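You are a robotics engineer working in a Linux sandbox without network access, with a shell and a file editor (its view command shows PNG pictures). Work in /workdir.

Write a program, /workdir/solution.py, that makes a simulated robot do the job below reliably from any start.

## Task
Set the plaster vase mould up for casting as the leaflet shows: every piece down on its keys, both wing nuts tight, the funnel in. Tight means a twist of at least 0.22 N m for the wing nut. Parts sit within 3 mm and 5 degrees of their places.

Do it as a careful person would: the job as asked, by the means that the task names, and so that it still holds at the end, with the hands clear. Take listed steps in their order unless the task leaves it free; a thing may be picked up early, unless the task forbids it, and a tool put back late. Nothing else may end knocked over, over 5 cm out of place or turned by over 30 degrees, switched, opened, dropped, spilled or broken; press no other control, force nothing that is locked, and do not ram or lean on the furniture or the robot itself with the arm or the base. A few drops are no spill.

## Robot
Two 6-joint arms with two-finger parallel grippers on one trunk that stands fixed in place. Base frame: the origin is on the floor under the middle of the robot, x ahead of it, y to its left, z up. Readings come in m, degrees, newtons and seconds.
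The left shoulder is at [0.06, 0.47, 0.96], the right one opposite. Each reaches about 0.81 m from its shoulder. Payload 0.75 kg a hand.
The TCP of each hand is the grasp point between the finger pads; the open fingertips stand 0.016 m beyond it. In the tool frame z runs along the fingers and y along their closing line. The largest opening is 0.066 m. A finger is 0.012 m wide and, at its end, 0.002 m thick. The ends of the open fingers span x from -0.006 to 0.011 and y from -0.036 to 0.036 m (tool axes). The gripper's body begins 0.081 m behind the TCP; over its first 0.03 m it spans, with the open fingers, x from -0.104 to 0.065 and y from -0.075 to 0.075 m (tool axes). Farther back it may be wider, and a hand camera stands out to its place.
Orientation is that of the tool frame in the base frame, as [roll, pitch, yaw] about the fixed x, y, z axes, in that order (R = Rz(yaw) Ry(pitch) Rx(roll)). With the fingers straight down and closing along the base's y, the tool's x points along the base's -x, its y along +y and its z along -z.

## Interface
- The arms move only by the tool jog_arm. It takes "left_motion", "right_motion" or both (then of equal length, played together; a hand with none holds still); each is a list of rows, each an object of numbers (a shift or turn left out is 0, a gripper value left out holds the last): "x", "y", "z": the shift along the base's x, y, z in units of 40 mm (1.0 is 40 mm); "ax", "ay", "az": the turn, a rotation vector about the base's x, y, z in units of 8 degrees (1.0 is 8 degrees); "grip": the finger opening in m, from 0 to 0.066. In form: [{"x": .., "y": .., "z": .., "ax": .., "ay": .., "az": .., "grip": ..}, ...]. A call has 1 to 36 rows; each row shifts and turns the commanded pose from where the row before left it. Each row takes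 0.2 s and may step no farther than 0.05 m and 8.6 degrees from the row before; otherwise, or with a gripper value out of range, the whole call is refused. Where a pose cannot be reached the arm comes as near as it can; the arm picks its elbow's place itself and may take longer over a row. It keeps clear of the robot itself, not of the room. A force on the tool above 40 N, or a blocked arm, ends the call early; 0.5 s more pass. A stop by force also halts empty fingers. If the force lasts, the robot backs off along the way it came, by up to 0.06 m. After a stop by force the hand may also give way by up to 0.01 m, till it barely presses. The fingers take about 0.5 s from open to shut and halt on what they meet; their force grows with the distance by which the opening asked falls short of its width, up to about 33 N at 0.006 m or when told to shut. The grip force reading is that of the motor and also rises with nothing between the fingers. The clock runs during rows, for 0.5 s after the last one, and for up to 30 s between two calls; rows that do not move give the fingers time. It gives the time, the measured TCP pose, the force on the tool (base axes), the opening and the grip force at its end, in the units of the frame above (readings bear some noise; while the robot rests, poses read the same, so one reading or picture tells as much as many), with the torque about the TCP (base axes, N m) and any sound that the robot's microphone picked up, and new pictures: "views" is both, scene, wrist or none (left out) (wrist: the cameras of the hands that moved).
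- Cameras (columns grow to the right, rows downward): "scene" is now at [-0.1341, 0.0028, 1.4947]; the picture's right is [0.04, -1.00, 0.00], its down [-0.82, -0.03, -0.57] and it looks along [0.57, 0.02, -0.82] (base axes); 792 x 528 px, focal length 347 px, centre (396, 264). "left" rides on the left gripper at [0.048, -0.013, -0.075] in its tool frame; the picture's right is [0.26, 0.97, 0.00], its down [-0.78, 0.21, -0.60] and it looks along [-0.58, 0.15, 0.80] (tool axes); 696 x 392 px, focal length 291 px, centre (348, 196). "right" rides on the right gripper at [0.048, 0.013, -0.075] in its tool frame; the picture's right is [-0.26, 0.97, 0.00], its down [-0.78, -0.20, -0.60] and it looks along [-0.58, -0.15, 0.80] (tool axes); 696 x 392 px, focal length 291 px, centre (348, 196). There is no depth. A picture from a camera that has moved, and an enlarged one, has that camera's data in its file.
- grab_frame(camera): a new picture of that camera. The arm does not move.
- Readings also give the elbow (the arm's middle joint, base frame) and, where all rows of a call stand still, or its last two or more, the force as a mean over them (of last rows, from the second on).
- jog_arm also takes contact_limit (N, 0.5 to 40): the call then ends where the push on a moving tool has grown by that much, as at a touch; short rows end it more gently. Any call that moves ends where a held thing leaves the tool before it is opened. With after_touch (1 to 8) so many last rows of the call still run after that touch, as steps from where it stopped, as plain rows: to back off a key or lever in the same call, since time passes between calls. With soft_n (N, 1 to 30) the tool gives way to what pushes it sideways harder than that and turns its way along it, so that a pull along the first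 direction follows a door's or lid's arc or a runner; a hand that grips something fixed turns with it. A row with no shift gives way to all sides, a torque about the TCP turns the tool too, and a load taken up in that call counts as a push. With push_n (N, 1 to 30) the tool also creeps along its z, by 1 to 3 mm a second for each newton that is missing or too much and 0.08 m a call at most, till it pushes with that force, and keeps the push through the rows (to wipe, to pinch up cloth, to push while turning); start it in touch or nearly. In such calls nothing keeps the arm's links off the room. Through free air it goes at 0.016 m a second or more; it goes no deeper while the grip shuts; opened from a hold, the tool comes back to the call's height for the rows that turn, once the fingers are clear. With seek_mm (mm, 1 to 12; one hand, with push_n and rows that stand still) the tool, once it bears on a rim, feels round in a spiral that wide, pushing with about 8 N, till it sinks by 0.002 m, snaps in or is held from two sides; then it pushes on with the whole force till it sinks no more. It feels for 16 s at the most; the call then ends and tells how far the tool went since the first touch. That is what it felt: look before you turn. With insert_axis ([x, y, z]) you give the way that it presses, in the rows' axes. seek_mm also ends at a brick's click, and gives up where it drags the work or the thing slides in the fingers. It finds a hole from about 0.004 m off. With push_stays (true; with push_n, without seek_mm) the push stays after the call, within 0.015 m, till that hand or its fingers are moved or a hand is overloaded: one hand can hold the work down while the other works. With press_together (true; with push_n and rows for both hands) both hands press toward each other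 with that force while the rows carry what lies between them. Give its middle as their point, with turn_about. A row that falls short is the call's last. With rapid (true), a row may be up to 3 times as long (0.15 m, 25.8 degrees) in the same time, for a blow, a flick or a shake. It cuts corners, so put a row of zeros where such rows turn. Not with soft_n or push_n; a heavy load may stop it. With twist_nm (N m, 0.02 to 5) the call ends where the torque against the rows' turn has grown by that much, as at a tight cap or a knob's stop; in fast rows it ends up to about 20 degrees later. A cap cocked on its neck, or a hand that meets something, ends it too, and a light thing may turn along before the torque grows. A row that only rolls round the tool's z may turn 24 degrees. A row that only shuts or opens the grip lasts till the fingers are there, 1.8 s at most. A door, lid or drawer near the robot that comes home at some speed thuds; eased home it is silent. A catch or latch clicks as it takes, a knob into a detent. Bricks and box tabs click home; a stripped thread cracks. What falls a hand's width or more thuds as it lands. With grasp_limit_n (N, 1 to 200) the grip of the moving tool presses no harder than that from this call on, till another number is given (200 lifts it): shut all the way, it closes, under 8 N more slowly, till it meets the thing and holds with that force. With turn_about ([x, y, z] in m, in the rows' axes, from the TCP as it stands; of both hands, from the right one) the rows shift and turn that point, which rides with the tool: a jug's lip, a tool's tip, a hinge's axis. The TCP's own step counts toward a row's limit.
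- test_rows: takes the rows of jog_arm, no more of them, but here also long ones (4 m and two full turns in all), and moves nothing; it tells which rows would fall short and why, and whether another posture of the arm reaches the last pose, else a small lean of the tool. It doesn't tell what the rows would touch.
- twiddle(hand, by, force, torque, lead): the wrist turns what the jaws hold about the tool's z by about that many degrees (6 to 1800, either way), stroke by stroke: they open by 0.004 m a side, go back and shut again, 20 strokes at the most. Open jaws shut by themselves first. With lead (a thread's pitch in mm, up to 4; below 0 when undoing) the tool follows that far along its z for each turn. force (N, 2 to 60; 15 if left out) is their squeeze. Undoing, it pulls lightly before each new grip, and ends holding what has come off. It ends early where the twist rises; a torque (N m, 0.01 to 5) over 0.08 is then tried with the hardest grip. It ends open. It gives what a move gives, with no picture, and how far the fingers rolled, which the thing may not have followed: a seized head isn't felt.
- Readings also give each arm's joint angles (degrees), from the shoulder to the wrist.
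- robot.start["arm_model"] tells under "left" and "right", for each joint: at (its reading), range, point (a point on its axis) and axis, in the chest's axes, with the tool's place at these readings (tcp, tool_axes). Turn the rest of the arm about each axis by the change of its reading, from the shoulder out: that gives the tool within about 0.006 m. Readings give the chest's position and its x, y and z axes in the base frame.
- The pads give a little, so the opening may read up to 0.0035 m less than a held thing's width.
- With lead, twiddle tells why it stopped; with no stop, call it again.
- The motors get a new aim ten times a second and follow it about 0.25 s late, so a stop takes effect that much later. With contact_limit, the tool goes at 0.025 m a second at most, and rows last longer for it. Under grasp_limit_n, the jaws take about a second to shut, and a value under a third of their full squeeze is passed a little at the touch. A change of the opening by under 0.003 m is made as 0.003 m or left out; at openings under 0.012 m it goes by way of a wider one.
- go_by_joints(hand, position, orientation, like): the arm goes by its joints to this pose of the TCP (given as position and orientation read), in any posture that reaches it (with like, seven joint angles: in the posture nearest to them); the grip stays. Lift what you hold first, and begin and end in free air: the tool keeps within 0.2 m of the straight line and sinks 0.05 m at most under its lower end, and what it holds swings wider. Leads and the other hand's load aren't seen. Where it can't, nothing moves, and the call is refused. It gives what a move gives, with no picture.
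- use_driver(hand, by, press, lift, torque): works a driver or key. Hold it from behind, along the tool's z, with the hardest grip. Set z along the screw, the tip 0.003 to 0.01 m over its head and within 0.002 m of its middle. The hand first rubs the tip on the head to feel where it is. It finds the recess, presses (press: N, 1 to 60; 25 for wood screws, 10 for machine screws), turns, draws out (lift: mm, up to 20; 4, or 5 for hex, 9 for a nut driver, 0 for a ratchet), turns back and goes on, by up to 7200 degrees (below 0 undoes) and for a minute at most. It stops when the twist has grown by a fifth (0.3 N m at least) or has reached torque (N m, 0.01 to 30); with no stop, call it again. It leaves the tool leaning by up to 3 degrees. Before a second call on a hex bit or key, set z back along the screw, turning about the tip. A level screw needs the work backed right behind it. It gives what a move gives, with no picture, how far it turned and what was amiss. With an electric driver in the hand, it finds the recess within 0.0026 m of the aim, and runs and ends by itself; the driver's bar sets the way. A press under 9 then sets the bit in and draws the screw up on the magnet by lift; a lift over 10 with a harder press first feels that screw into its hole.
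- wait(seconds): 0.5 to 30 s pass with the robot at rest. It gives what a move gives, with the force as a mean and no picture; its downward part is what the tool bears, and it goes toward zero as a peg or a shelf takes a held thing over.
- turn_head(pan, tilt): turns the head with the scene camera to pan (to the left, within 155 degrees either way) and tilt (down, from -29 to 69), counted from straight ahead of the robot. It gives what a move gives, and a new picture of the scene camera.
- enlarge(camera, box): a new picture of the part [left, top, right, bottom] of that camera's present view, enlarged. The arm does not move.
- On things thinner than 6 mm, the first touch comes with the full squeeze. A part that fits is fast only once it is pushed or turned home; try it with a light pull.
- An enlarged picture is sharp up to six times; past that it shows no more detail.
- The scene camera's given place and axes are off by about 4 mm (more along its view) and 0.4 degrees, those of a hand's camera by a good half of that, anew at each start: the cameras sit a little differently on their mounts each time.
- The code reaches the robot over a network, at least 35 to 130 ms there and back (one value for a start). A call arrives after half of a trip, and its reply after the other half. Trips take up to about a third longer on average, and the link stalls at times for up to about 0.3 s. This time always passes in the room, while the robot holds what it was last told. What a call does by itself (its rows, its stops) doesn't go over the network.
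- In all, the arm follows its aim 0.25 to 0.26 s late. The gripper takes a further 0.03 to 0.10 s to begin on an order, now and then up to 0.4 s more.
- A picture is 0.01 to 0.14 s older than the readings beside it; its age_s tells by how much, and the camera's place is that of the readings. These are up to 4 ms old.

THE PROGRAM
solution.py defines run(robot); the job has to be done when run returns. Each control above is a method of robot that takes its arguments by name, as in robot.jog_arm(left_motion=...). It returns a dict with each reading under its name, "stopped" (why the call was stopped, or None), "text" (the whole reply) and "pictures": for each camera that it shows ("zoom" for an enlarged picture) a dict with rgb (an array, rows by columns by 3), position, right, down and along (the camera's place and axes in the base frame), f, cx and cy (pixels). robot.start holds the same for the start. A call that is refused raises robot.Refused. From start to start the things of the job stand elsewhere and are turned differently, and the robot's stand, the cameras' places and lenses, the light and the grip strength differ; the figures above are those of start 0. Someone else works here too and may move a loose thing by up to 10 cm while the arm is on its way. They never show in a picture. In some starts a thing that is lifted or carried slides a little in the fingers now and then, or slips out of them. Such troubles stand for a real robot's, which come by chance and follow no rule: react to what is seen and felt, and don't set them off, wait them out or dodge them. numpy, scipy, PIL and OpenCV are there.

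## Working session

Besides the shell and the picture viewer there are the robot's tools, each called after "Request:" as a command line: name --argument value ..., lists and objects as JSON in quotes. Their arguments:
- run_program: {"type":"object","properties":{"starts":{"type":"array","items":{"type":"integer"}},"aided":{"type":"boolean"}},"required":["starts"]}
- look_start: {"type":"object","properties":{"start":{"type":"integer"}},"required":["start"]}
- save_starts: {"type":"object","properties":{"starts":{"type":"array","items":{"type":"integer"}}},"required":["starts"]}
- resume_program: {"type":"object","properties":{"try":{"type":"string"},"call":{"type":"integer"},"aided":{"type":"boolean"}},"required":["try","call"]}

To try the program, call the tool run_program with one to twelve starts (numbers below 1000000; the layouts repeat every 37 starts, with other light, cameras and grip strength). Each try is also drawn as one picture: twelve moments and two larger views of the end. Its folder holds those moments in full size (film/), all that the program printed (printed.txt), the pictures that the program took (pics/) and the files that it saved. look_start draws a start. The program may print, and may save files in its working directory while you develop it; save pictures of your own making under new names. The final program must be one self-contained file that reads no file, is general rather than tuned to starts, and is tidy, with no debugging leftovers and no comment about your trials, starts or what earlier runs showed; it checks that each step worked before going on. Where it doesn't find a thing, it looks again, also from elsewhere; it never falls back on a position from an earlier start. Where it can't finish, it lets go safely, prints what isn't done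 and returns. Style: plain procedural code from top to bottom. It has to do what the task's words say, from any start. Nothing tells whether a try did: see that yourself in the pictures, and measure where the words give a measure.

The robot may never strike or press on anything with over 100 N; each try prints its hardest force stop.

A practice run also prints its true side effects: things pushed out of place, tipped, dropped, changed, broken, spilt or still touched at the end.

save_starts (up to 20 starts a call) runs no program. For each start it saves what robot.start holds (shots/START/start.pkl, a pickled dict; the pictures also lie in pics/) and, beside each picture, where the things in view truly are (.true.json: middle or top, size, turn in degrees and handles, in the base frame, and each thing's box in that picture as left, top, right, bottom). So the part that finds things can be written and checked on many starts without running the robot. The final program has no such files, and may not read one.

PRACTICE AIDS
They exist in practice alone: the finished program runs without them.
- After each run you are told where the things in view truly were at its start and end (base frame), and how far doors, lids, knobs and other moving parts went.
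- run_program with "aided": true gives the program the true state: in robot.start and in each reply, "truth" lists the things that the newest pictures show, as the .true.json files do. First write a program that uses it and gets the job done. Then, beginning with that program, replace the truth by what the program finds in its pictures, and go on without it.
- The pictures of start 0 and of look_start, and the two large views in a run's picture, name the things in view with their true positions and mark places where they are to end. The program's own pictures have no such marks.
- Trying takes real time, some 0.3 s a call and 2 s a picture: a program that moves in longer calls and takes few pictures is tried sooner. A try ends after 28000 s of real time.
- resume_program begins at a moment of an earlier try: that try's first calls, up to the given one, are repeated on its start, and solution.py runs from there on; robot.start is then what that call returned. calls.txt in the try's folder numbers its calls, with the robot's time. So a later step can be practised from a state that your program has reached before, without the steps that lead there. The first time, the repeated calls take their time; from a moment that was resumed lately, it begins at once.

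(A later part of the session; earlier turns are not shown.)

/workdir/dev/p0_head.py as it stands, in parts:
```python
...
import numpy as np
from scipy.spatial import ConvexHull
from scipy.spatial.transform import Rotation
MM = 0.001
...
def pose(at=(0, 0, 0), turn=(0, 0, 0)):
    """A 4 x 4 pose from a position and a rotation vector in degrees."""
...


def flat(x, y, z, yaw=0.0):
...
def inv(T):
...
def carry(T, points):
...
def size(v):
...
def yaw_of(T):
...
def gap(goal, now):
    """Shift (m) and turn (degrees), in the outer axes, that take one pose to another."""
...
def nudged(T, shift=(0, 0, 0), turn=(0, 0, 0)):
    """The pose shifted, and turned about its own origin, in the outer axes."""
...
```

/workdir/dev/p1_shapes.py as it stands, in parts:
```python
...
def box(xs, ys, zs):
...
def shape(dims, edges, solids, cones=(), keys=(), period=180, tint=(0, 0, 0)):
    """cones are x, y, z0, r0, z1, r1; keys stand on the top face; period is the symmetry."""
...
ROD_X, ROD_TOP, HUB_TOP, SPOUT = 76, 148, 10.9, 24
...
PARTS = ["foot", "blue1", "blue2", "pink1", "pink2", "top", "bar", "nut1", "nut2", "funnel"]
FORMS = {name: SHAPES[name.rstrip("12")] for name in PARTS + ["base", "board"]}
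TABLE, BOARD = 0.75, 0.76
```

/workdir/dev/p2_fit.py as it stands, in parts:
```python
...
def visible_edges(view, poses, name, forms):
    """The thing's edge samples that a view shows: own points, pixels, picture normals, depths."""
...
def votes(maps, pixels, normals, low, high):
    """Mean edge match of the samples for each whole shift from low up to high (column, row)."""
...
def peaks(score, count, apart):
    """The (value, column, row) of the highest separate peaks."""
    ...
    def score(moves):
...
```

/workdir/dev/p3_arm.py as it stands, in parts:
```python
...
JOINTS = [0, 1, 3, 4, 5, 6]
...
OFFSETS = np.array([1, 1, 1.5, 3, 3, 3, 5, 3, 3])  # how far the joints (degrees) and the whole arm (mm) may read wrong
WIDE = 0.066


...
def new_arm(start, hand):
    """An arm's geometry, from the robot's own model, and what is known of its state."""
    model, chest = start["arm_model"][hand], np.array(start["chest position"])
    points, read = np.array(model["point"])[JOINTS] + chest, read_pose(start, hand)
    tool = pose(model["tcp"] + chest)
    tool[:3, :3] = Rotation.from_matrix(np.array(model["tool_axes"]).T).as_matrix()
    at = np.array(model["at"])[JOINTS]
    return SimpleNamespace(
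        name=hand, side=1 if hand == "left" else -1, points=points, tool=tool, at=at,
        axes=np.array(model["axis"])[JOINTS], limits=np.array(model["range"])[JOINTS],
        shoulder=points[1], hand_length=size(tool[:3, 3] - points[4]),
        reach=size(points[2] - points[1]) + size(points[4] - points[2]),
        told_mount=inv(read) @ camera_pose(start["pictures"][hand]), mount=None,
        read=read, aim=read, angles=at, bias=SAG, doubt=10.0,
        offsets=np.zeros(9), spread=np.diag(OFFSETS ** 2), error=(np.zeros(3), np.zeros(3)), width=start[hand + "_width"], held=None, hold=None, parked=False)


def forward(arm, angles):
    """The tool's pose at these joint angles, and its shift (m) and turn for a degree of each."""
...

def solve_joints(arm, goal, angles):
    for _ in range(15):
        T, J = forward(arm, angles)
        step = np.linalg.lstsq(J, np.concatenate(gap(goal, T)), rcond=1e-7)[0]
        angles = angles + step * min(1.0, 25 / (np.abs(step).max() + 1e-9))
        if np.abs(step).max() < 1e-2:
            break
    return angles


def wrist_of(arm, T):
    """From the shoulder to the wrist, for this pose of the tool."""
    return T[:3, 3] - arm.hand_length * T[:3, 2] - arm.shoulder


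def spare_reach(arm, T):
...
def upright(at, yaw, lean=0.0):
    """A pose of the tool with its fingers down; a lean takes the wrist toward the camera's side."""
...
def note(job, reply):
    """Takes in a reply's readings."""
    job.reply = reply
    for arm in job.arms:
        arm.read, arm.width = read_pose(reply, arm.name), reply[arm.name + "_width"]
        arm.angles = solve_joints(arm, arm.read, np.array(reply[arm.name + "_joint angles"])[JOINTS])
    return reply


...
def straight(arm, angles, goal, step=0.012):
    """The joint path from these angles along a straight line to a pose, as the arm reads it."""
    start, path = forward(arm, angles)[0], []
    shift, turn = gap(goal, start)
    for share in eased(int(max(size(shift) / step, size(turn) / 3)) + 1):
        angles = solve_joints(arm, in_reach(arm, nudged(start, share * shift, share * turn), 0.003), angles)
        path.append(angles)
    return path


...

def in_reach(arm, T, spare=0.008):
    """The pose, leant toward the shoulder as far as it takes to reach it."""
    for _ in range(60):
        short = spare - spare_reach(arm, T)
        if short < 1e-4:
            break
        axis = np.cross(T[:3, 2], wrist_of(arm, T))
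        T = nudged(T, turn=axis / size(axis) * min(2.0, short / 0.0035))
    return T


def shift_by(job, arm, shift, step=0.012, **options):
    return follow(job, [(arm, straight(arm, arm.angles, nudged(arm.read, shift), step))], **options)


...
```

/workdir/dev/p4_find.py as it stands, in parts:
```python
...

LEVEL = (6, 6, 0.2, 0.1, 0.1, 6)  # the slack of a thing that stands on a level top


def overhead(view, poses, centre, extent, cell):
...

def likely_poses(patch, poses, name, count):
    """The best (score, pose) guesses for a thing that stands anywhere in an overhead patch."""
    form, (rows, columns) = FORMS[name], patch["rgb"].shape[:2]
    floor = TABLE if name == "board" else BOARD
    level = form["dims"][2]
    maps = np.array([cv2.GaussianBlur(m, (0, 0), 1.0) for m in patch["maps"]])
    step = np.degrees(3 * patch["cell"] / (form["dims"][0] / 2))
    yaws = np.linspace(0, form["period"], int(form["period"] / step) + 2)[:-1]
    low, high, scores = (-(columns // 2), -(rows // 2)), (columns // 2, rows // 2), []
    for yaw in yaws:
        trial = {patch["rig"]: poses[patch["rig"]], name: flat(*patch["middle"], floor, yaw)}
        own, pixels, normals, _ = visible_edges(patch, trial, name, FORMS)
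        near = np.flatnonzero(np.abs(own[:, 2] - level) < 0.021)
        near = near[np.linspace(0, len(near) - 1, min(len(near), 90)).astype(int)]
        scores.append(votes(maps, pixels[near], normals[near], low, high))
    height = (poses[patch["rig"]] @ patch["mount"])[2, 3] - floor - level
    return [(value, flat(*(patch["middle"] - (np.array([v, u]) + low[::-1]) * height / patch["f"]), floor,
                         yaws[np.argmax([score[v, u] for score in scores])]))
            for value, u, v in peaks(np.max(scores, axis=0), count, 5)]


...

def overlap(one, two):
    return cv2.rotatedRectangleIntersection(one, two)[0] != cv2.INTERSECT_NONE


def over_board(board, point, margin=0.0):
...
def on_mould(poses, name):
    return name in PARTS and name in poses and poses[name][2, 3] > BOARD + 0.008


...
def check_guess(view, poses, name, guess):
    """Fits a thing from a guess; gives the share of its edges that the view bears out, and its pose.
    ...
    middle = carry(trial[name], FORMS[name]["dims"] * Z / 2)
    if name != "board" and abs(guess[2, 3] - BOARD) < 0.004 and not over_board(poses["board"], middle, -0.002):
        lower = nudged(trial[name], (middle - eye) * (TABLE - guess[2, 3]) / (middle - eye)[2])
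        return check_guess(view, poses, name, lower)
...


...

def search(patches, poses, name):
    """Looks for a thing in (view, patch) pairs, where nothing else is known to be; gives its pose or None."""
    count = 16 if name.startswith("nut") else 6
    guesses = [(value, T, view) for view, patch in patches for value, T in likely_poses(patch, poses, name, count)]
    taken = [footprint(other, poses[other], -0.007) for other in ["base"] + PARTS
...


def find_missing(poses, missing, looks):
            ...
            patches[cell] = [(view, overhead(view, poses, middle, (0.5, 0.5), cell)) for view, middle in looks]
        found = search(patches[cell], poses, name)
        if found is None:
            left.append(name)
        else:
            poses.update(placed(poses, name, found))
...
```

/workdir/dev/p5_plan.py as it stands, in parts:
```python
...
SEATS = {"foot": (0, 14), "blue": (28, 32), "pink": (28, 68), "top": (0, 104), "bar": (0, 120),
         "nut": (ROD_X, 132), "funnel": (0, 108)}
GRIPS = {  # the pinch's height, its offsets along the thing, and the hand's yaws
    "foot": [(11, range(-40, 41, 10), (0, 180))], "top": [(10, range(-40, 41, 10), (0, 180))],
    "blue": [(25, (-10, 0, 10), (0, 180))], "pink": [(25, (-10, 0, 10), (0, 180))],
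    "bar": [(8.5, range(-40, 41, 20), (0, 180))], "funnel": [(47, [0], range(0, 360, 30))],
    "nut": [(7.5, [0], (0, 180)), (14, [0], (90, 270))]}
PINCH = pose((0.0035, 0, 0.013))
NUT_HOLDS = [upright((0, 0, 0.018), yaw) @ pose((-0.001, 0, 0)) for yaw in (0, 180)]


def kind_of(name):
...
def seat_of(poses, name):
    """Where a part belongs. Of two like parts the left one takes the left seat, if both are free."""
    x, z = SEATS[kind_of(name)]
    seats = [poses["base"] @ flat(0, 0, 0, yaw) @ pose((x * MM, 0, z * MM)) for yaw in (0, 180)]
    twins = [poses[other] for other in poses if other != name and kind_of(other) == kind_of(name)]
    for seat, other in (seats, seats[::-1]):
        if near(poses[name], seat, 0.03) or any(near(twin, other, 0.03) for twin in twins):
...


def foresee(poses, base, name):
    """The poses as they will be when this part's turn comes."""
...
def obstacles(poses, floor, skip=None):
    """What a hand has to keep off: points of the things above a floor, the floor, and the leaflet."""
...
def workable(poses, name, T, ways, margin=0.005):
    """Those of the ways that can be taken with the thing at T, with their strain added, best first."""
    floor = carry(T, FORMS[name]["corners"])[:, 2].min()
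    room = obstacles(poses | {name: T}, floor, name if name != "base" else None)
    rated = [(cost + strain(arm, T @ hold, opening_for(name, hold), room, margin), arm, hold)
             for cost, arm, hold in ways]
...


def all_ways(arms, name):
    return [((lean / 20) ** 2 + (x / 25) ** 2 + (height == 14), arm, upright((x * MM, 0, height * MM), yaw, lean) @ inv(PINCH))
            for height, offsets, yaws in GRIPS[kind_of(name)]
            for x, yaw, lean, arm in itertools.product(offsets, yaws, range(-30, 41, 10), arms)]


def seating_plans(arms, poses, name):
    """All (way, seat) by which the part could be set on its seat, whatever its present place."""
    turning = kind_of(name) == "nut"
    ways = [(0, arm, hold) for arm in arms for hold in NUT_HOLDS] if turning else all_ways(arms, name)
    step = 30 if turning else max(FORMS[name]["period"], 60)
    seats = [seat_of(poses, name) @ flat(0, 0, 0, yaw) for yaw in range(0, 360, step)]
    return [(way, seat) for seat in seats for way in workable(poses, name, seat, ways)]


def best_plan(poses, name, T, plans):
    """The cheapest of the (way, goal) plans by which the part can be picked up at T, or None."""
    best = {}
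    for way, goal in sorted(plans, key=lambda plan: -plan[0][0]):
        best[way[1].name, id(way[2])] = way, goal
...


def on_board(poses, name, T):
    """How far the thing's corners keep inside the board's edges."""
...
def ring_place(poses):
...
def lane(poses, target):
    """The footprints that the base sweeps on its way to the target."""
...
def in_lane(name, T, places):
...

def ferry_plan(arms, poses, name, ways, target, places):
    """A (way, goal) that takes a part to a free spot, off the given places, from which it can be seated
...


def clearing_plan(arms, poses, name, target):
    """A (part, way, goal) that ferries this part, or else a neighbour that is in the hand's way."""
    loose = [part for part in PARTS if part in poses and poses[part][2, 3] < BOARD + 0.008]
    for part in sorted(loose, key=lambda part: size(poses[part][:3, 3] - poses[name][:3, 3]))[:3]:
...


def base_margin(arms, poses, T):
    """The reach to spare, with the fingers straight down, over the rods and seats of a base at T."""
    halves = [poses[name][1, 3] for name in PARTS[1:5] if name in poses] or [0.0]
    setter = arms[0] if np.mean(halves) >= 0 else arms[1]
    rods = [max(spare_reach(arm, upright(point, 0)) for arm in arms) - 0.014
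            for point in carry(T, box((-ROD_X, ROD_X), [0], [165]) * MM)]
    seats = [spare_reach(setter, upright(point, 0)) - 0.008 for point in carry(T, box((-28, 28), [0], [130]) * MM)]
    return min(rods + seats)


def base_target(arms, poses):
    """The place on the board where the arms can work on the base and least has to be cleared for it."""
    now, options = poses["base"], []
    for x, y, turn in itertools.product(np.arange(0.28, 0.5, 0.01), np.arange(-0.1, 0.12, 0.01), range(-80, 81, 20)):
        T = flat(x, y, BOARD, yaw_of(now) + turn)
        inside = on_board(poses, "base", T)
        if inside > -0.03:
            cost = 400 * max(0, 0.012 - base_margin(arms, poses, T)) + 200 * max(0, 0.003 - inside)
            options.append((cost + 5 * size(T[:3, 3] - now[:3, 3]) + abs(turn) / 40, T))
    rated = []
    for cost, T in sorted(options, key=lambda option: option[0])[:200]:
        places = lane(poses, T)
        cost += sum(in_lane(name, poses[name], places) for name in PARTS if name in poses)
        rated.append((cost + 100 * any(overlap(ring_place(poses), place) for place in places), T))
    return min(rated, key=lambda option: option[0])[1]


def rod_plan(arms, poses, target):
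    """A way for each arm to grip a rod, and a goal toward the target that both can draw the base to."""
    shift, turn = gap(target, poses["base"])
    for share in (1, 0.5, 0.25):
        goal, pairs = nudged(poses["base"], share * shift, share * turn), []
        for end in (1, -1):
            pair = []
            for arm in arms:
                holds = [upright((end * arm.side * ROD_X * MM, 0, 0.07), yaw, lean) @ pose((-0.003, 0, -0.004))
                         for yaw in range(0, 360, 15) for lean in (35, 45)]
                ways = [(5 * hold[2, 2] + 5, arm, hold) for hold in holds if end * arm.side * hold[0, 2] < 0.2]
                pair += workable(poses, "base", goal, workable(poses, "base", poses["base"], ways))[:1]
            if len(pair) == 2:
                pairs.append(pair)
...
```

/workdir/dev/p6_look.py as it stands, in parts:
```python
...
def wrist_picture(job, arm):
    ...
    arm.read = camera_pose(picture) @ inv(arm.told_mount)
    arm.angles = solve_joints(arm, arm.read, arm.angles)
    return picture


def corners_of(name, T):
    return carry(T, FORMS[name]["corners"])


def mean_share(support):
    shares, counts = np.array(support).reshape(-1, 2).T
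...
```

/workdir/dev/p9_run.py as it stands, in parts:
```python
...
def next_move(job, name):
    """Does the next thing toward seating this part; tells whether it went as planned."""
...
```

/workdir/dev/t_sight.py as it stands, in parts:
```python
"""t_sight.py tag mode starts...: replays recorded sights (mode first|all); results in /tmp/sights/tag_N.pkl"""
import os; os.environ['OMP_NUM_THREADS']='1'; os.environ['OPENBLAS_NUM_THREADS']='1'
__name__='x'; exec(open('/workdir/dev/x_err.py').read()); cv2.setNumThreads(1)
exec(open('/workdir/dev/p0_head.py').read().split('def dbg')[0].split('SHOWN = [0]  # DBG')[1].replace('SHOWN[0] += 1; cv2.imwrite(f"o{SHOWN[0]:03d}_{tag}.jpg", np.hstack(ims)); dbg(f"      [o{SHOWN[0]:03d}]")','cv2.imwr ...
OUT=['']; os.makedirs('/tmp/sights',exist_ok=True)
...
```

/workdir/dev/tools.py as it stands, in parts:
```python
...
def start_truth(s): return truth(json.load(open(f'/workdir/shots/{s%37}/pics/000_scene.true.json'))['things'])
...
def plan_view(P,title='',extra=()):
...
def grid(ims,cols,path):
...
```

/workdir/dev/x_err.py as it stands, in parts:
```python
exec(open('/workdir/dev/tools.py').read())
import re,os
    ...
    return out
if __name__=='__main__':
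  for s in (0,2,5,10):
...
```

View /tmp/a.png

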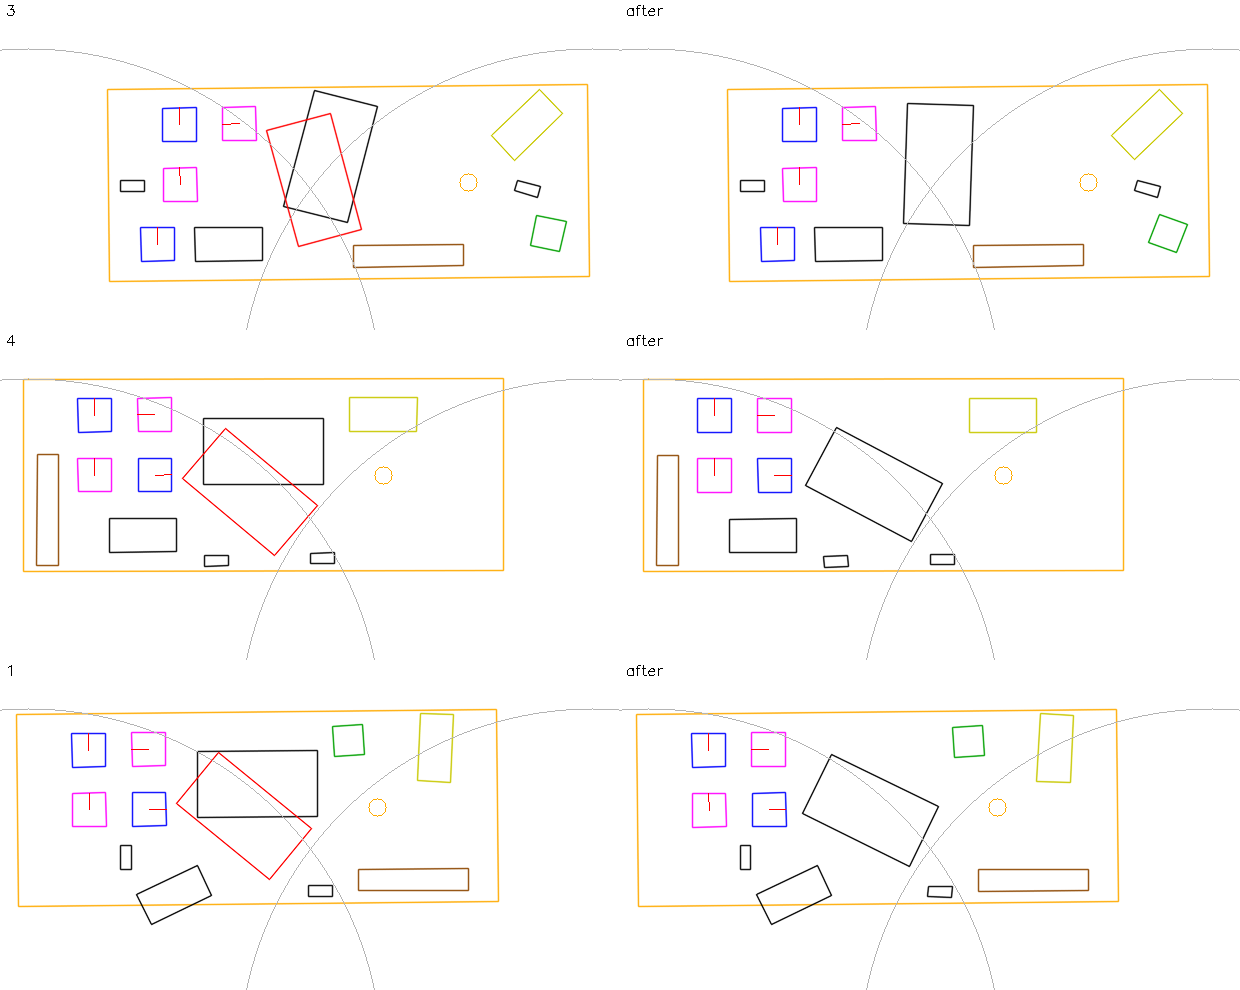

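```bash
cd /workdir/dev
python3 - <<'E'
def edit(f,*pairs):
    s=open(f).read()
    for a,b in pairs:
        if isinstance(a,tuple):
            i=s.index(a[0]); j=s.index(a[1],i) if a[1] else len(s); s=s[:i]+b+s[j:]
        else:
            assert s.count(a)==1,(f,a,s.count(a)); s=s.replace(a,b)
    open(f,'w').write(s)
open('ed.py','w').write('''def edit(f,*pairs):
    s=open(f).read()
    for a,b in pairs:
        if isinstance(a,tuple):
            i=s.index(a[0]); j=s.index(a[1],i) if a[1] else len(s); s=s[:i]+b+s[j:]
        else:
            assert s.count(a)==1,(f,a,s.count(a)); s=s.replace(a,b)
    open(f,'w').write(s)
''')
edit('p0_head.py',("from scipy.spatial import ConvexHull","from scipy.optimize import lsq_linear\nfrom scipy.spatial import ConvexHull"))
edit('p3_arm.py',
(("def solve_joints","def wrist_of"),'''def solve_joints(arm, goal, angles, bounded=True):
    """The joint angles for a pose. Near the end of its reach or of a joint, the tool leans and keeps its place."""
    low, high = arm.limits[:, 0] + 6, arm.limits[:, 1] - 6
    low[2], low[5], high[5] = STRETCHED, -np.inf, np.inf
    weights = np.repeat([10 / MM, 1], 3)
    for _ in range(15):
        T, J = forward(arm, angles)
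        J, miss = J * weights[:, None], np.concatenate(gap(goal, T)) * weights
        step = np.linalg.lstsq(J, miss, rcond=1e-7)[0]
        if bounded and np.any((angles + step < low) | (angles + step > high)):
            step = lsq_linear(J, miss, (low - angles, high - angles), method="bvls").x
        angles = angles + step * min(1.0, 25 / (np.abs(step).max() + 1e-9))
        if np.abs(step).max() < 1e-2:
            break
    return angles


'''),
("WIDE = 0.066\n","STRETCHED = 22.0  # the elbow's angle with the arm all but straight\nWIDE = 0.066\n"),
("""np.array(reply[arm.name + "_joint angles"])[JOINTS])""","""np.array(reply[arm.name + "_joint angles"])[JOINTS], False)"""),
("solve_joints(arm, in_reach(arm, nudged(start, share * shift, share * turn), 0.003), angles)","solve_joints(arm, nudged(start, share * shift, share * turn), angles)"),
(("def in_reach","def shift_by"),""),
("held=None, hold=None, parked=False)","held=None, hold=None, parked=False, shunned=[])"),
)
edit('p4_find.py',
(("def likely_poses","def overlap"),'''def likely_poses(patch, poses, name, rest, count):
    """The best (score, pose) guesses for a thing that rests in that way anywhere in an overhead patch."""
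    form, (rows, columns) = FORMS[name], patch["rgb"].shape[:2]
    floor = TABLE if name == "board" else BOARD
    level, period = (form["dims"][2], form["period"]) if rest is STANDING else (form["dims"][2] / 2, 360)
    maps = np.array([cv2.GaussianBlur(m, (0, 0), 1.0) for m in patch["maps"]])
    step = np.degrees(3 * patch["cell"] / (form["dims"][0] / 2))
    yaws = np.linspace(0, period, int(period / step) + 2)[:-1]
    low, high, scores = (-(columns // 2), -(rows // 2)), (columns // 2, rows // 2), []
    for yaw in yaws:
        trial = {patch["rig"]: poses[patch["rig"]], name: flat(*patch["middle"], floor, yaw) @ rest}
        own, pixels, normals, _ = visible_edges(patch, trial, name, FORMS)
        near = np.flatnonzero(np.abs(carry(rest, own)[:, 2] - level) < 0.021)
        near = near[np.linspace(0, len(near) - 1, min(len(near), 90)).astype(int)]
        scores.append(votes(maps, pixels[near], normals[near], low, high))
    height = (poses[patch["rig"]] @ patch["mount"])[2, 3] - floor - level
    return [(value, flat(*(patch["middle"] - (np.array([v, u]) + low[::-1]) * height / patch["f"]), floor,
                         yaws[np.argmax([score[v, u] for score in scores])]) @ rest)
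            for value, u, v in peaks(np.max(scores, axis=0), count, 5)]


def corners_of(name, T):
    return carry(T, FORMS[name]["corners"])


def floor_of(name, T):
    return corners_of(name, T)[:, 2].min()


def footprint(name, T, margin=0.0):
    middle, sides, yaw = cv2.minAreaRect(np.float32(corners_of(name, T)[:, :2] / MM))
    return middle, tuple(np.array(sides) + 2 * margin / MM), yaw


'''),
("""# the slack of a thing that stands on a level top
""","""# the slack of a thing that stands on a level top
STANDING, TOPPLED = np.eye(4), pose((-0.024, 0, 0.0067), (0, 67.1, 0))  # the funnel may also lie on its side
"""),
("poses[name][2, 3] > BOARD + 0.008","floor_of(name, poses[name]) > BOARD + 0.008"),
("abs(guess[2, 3] - BOARD) < 0.004","abs(floor_of(name, guess) - BOARD) < 0.004"),
("(TABLE - guess[2, 3]) / (middle - eye)[2]","(TABLE - BOARD) / (middle - eye)[2]"),
("def search(patches, poses, name):","def search(patches, poses, name, rest=STANDING):"),
("likely_poses(patch, poses, name, count)]","likely_poses(patch, poses, name, rest, count)]"),
("""        found = search(patches[cell], poses, name)
""","""        found = search(patches[cell], poses, name)
        if found is None and name == "funnel":
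            found = search(patches[cell], poses, name, TOPPLED)
"""),
)
edit('p6_look.py',("""def corners_of(name, T):
    return carry(T, FORMS[name]["corners"])


""",""),("solve_joints(arm, arm.read, arm.angles)","solve_joints(arm, arm.read, arm.angles, False)"))
edit('p5_plan.py',
("NUT_HOLDS = [upright((0, 0, 0.018), yaw) @ pose((-0.001, 0, 0)) for yaw in (0, 180)]\n",""),
('''    """Where a part belongs. Of two like parts the left one takes the left seat, if both are free."""
    x, z = SEATS[kind_of(name)]
''','''    """Where a part belongs. Of two like parts the left one takes the left seat, if both are free."""
    x, z = SEATS[kind_of(name)]
    if name == "funnel" and on_mould(poses, "top") and on_mould(poses, "bar"):
        return flat(*(poses["top"][:2, 3] + poses["bar"][:2, 3]) / 2, poses["base"][2, 3] + z * MM)
'''),
("""    floor = carry(T, FORMS[name]["corners"])[:, 2].min()
    room = obstacles(poses | {name: T}, floor, name if name != "base" else None)
""","""    room = obstacles(poses | {name: T}, floor_of(name, T), name if name != "base" else None)
"""),
(("def all_ways","def best_plan"),'''def all_ways(arms, name):
    """The ways to grip a part; those that have failed before cost more."""
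    ways = []
    for height, offsets, yaws in GRIPS[kind_of(name)]:
        for x, yaw, lean, arm in itertools.product(offsets, yaws, range(-40, 41, 10), arms):
            hold = upright((x * MM, 0, height * MM), yaw, lean) @ inv(PINCH)
            failures = sum(part == name and np.allclose(hold, other) for part, other in arm.shunned)
            ways.append(((lean / 20) ** 2 + (x / 25) ** 2 + (height == 14) + failures, arm, hold))
    return ways


def seating_plans(arms, poses, name):
    """All (way, seat) by which the part could be set on its seat, whatever its present place."""
    step, ways = 30 if kind_of(name) == "nut" else max(FORMS[name]["period"], 60), all_ways(arms, name)
    seats = [seat_of(poses, name) @ flat(0, 0, 0, yaw) for yaw in range(0, 360, step)]
    return [(way, seat) for seat in seats for way in workable(poses, name, seat, ways)]


'''),
(("def ferry_plan","def clearing_plan"),'''def free_spots(poses, name):
    """(Cost, pose) of the spots on the board where a part has room."""
    taken = [footprint(other, T) for other, T in poses.items() if other in FORMS and other not in (name, "board")]
    taken.append(ring_place(poses))
    spots, yaws = [], range(0, 360, 90 if name == "funnel" else 45)
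    for x, y, yaw in itertools.product(np.arange(-0.36, 0.37, 0.02), np.arange(-0.14, 0.15, 0.02), yaws):
        T = poses["board"] @ flat(x, y, BOARD - TABLE, yaw)
        inside = on_board(poses, name, T)
        if inside > 0.005 and not near(T, poses[name], 0.02):
            crowded = [any(overlap(footprint(name, T, margin), place) for place in taken) for margin in (0.012, 0.03)]
            if not crowded[0]:
                spots.append((0.2 * size(T[:3, 3] - poses[name][:3, 3]) + 0.04 * crowded[1] + 0.02 * (inside < 0.015), T))
    return spots


def ferry_plan(arms, poses, name, ways, target, places):
    """A (way, goal) that takes a part to a free spot, off the given places, from which it can be seated
    with the base at its target; or else to one from which the other hand can take it on."""
    future = foresee(poses, target, name)
    plans, spots = seating_plans(arms, future, name), free_spots(poses, name)
    setters = [arm for arm in arms if any(way[1] is arm for way, _ in plans)]
    takers = [arm for arm in setters if not any(way[1] is arm for way in ways)]
    for direct in (True, False):
        hands, found = setters if direct else takers, []
        ranked = [(cost + max(0.54, min(size(T[:2, 3] - arm.shoulder[:2]) for arm in hands)), T) for cost, T in spots
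                  if hands and min(size(T[:2, 3] - way[1].shoulder[:2]) for way in ways) < 0.68
                  and not (direct and in_lane(name, T, places))]
        for rank, T in sorted(ranked, key=lambda spot: spot[0])[:500]:
            onward = workable(poses, name, T, ways[:24])
            then = onward and (best_plan(future, name, T, plans) if direct
                               else workable(poses, name, T, all_ways(takers, name)))
            if then:
                found.append((rank + 0.01 * (onward[0][0] + then[0][0]), onward[0], T))
            if len(found) == 12:
                break
        if found:
            return min(found, key=lambda plan: plan[0])[1:]
    return None


'''),
("if part in poses and poses[part][2, 3] < BOARD + 0.008]","if part in poses and (part == name or not on_mould(poses, part))]"),
(("def base_margin",None),'''def base_margin(arms, poses, T):
    """The reach to spare, with the fingers straight down, over the rods of a base at T; and, leaning a little,
    over the seats of the halves."""
    halves = [poses[name][1, 3] for name in PARTS[1:5] if name in poses] or [0.0]
    setter = arms[0] if np.mean(halves) >= 0 else arms[1]
    rods = [max(spare_reach(arm, upright(point, 0)) for arm in arms) - 0.014
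            for point in carry(T, box((-ROD_X, ROD_X), [0], [165]) * MM)]
    seats = [spare_reach(setter, upright(point, 0)) + 0.025 for point in carry(T, box((-28, 28), [0], [130]) * MM)]
    return min(rods + seats)


def seating_cost(arms, poses, target, name):
    """What it costs to seat a part from where it is, with the base at a target; None if it can't be done."""
    future = foresee(poses, target, name)
    plan = best_plan(future, name, poses[name], seating_plans(arms, future, name))
    return plan and plan[0][0]


def base_target(arms, poses):
    """The place on the board where the arms can work on the base and least has to be ferried for it."""
    now, options, parts = poses["base"], [], [name for name in PARTS if name in poses]
    for x, y, turn in itertools.product(np.arange(0.28, 0.5, 0.01), np.arange(-0.14, 0.15, 0.01), range(-90, 91, 10)):
        T = flat(x, y, BOARD, yaw_of(now) + turn)
        inside = on_board(poses, "base", T)
        if inside > -0.03:
            cost = 400 * max(0, 0.012 - base_margin(arms, poses, T)) + 200 * max(0, 0.003 - inside)
            options.append((cost + 5 * size(T[:3, 3] - now[:3, 3]) + abs(turn) / 30, T))
    rated, shortlist = [], []
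    for cost, T in sorted(options, key=lambda option: option[0])[:400]:
        places = lane(poses, T)
        blockers = [name for name in parts if in_lane(name, poses[name], places)]
        cost += 100 * any(overlap(ring_place(poses), place) for place in places)
        rated.append((cost + sum(FERRY_COST.get(name, 1) for name in blockers), T, blockers))
    for cost, T, blockers in sorted(rated, key=lambda option: option[0]):
        if len(shortlist) < 5 and not any(near(T, other, 0.025) and size(gap(T, other)[1]) < 15 for _, other in shortlist):
            costs = {name: seating_cost(arms, poses, T, name) for name in parts if name not in blockers}
            cost += sum(1.5 * FERRY_COST.get(name, 1) if c is None else 0.15 * c for name, c in costs.items())
            shortlist.append((cost, T))
    return min(shortlist, key=lambda option: option[0])[1]


def rod_plan(arms, poses, target):
    """A way for each arm to grip a rod, and a goal toward the target that both can draw the base to."""
    shift, turn = gap(target, poses["base"])
    for along, round_ in ((1, 1), (1, 0.5), (0.5, 0.5), (1, 0.25), (0.5, 0.25), (0.25, 0.25), (1, 0), (0.5, 0), (0, 0.15)):
        goal, pairs = nudged(poses["base"], along * shift, round_ * turn), []
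        if max(size(along * shift) / 0.008, size(round_ * turn) / 4) < 1 or along != round_ and \\
                any(in_lane(name, poses[name], lane(poses, goal)) for name in PARTS if name in poses):
            continue
        for end in (1, -1):
            pair = []
            for arm in arms:
                holds = [upright((end * arm.side * ROD_X * MM, 0, 0.07), yaw, lean) @ pose((-0.003, 0, -0.004))
                         for yaw in range(0, 360, 15) for lean in (35, 45, 55)]
                ways = [(5 * hold[2, 2] + 5, arm, hold) for hold in holds if end * arm.side * hold[0, 2] < 0.2]
                pair += workable(poses, "base", goal, workable(poses, "base", poses["base"], ways))[:1]
            if len(pair) == 2:
                pairs.append(pair)
        if pairs:
            return min(pairs, key=lambda pair: pair[0][0] + pair[1][0]), goal
    return None


def first_to_clear(arms, poses, target):
    """The first part that lies in the base's way, or that could not be seated from where it is."""
    parts, places = [name for name in PARTS if name in poses], lane(poses, target)
    blockers = [name for name in parts if target is not poses["base"] and in_lane(name, poses[name], places)]
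    return next(itertools.chain(blockers, (name for name in parts if seating_cost(arms, poses, target, name) is None)), None)
'''),
("PINCH = pose((0.0035, 0, 0.013))\n","PINCH = pose((0.0035, 0, 0.013))\nFERRY_COST = {\"funnel\": 3}  # it topples easily\n"),
)
E
cat > t_plan.py <<'E'
import os; os.environ['OMP_NUM_THREADS']='1'; os.environ['OPENBLAS_NUM_THREADS']='1'
exec(open('/workdir/dev/tools.py').read())
def desc(way):
    c,arm,h=way; return f"{arm.name[0]}{c:.0f}"
def layout(s):
    """0..11: the real ones; above: mixed at random from them"""
    if s<12: return start_truth(s)
    rng=np.random.default_rng(s); L=[start_truth(k) for k in range(12)]; rel=lambda k,n:inv(L[k]['board'])@L[k][n]
    B=flat(rng.uniform(.42,.495),rng.uniform(-.08,.115),TABLE,-90+rng.normal()*.7); P={'board':B}
    for n in PARTS[1:5]: P[n]=B@rel(0,n)
    for n in ['base','foot','bar','top','funnel','nut1','nut2']:
        while True:
            T=B@rel(rng.integers(12),n); j=.02 if n=='base' else .03
            if n!='base' or rng.random()<.4: T=nudged(T,np.r_[rng.normal(size=2)*j,0],(0,0,rng.normal()*(40 if n in('base','bar') else 90)))
            if over_board(B,T[:3,3],.0) and not any(overlap(footprint(n,T,.012),footprint(o,P[o])) for o in P if o!='board') and not overlap(footprint(n,T),ring_place(P)): break
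        P[n]=T
    return P
def simulate(s,P):
    st=pickle.load(open(f'/workdir/shots/{s%12}/start.pkl','rb')); arms=[new_arm(st,h) for h in('left','right')]
    P0=dict(P); log=[]; t0=time.time(); ok=True; job=SimpleNamespace(arms=arms,poses=P,done=set(),tight=set(),target=None,reply={'time_s':0},turned={},line_ups=0,idle={}); rng=np.random.default_rng(s)
    g=globals(); n=[0]
    def pick(job,arm,name,hold): arm.held,arm.hold=name,hold; log.append(f'{name}.{arm.name[0]}'); return True
    def put_down(job,arm,goal): P[arm.held]=nudged(goal,np.r_[rng.normal(size=2)*.0015,0]); arm.held=None; log[-1]='F:'+log[-1]; n[0]+=1; return True
    def put_on(job,arm,seat): log[-1]+=f'{np.degrees(np.arccos(-arm.hold[2,2])):.0f}'; job.done.add(arm.held); return True
    def release(job,arm): arm.held=None
    def slide_base(job,ways,goal): P['base']=nudged(goal,np.r_[rng.normal(size=2)*.003,0],(0,0,rng.normal()*2)); log.append(f'S{goal[:2,3].round(2)}{yaw_of(goal):.0f}'); return True
    g.update(pick=pick,put_down=put_down,put_on=put_on,release=release,slide_base=slide_base); P1=None
    for it in range(26):
        left=[p for p in PARTS if p not in job.done]
        if job.done and P1 is None: P1=dict(P)
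        if not left: break
        if not next_move(job,left[0]): log.append('STUCK '+left[0]); break
    ok=not left
    print(s,'ok' if ok else 'FAIL',round(time.time()-t0),'s',n[0],'ferries',' '.join(log),flush=True)
    return plan_view(P0,str(s),[(n+'*',T) for n,T in (P1 or P).items() if not near(T,P0[n],.001)]),ok
if __name__=='__main__':
    ss=[int(a) for a in sys.argv[1:]] or range(12)
    grid([simulate(s,layout(s))[0] for s in ss],3,f'/tmp/plans{ss[0]}.png')
E
```

```text
(no output)
```

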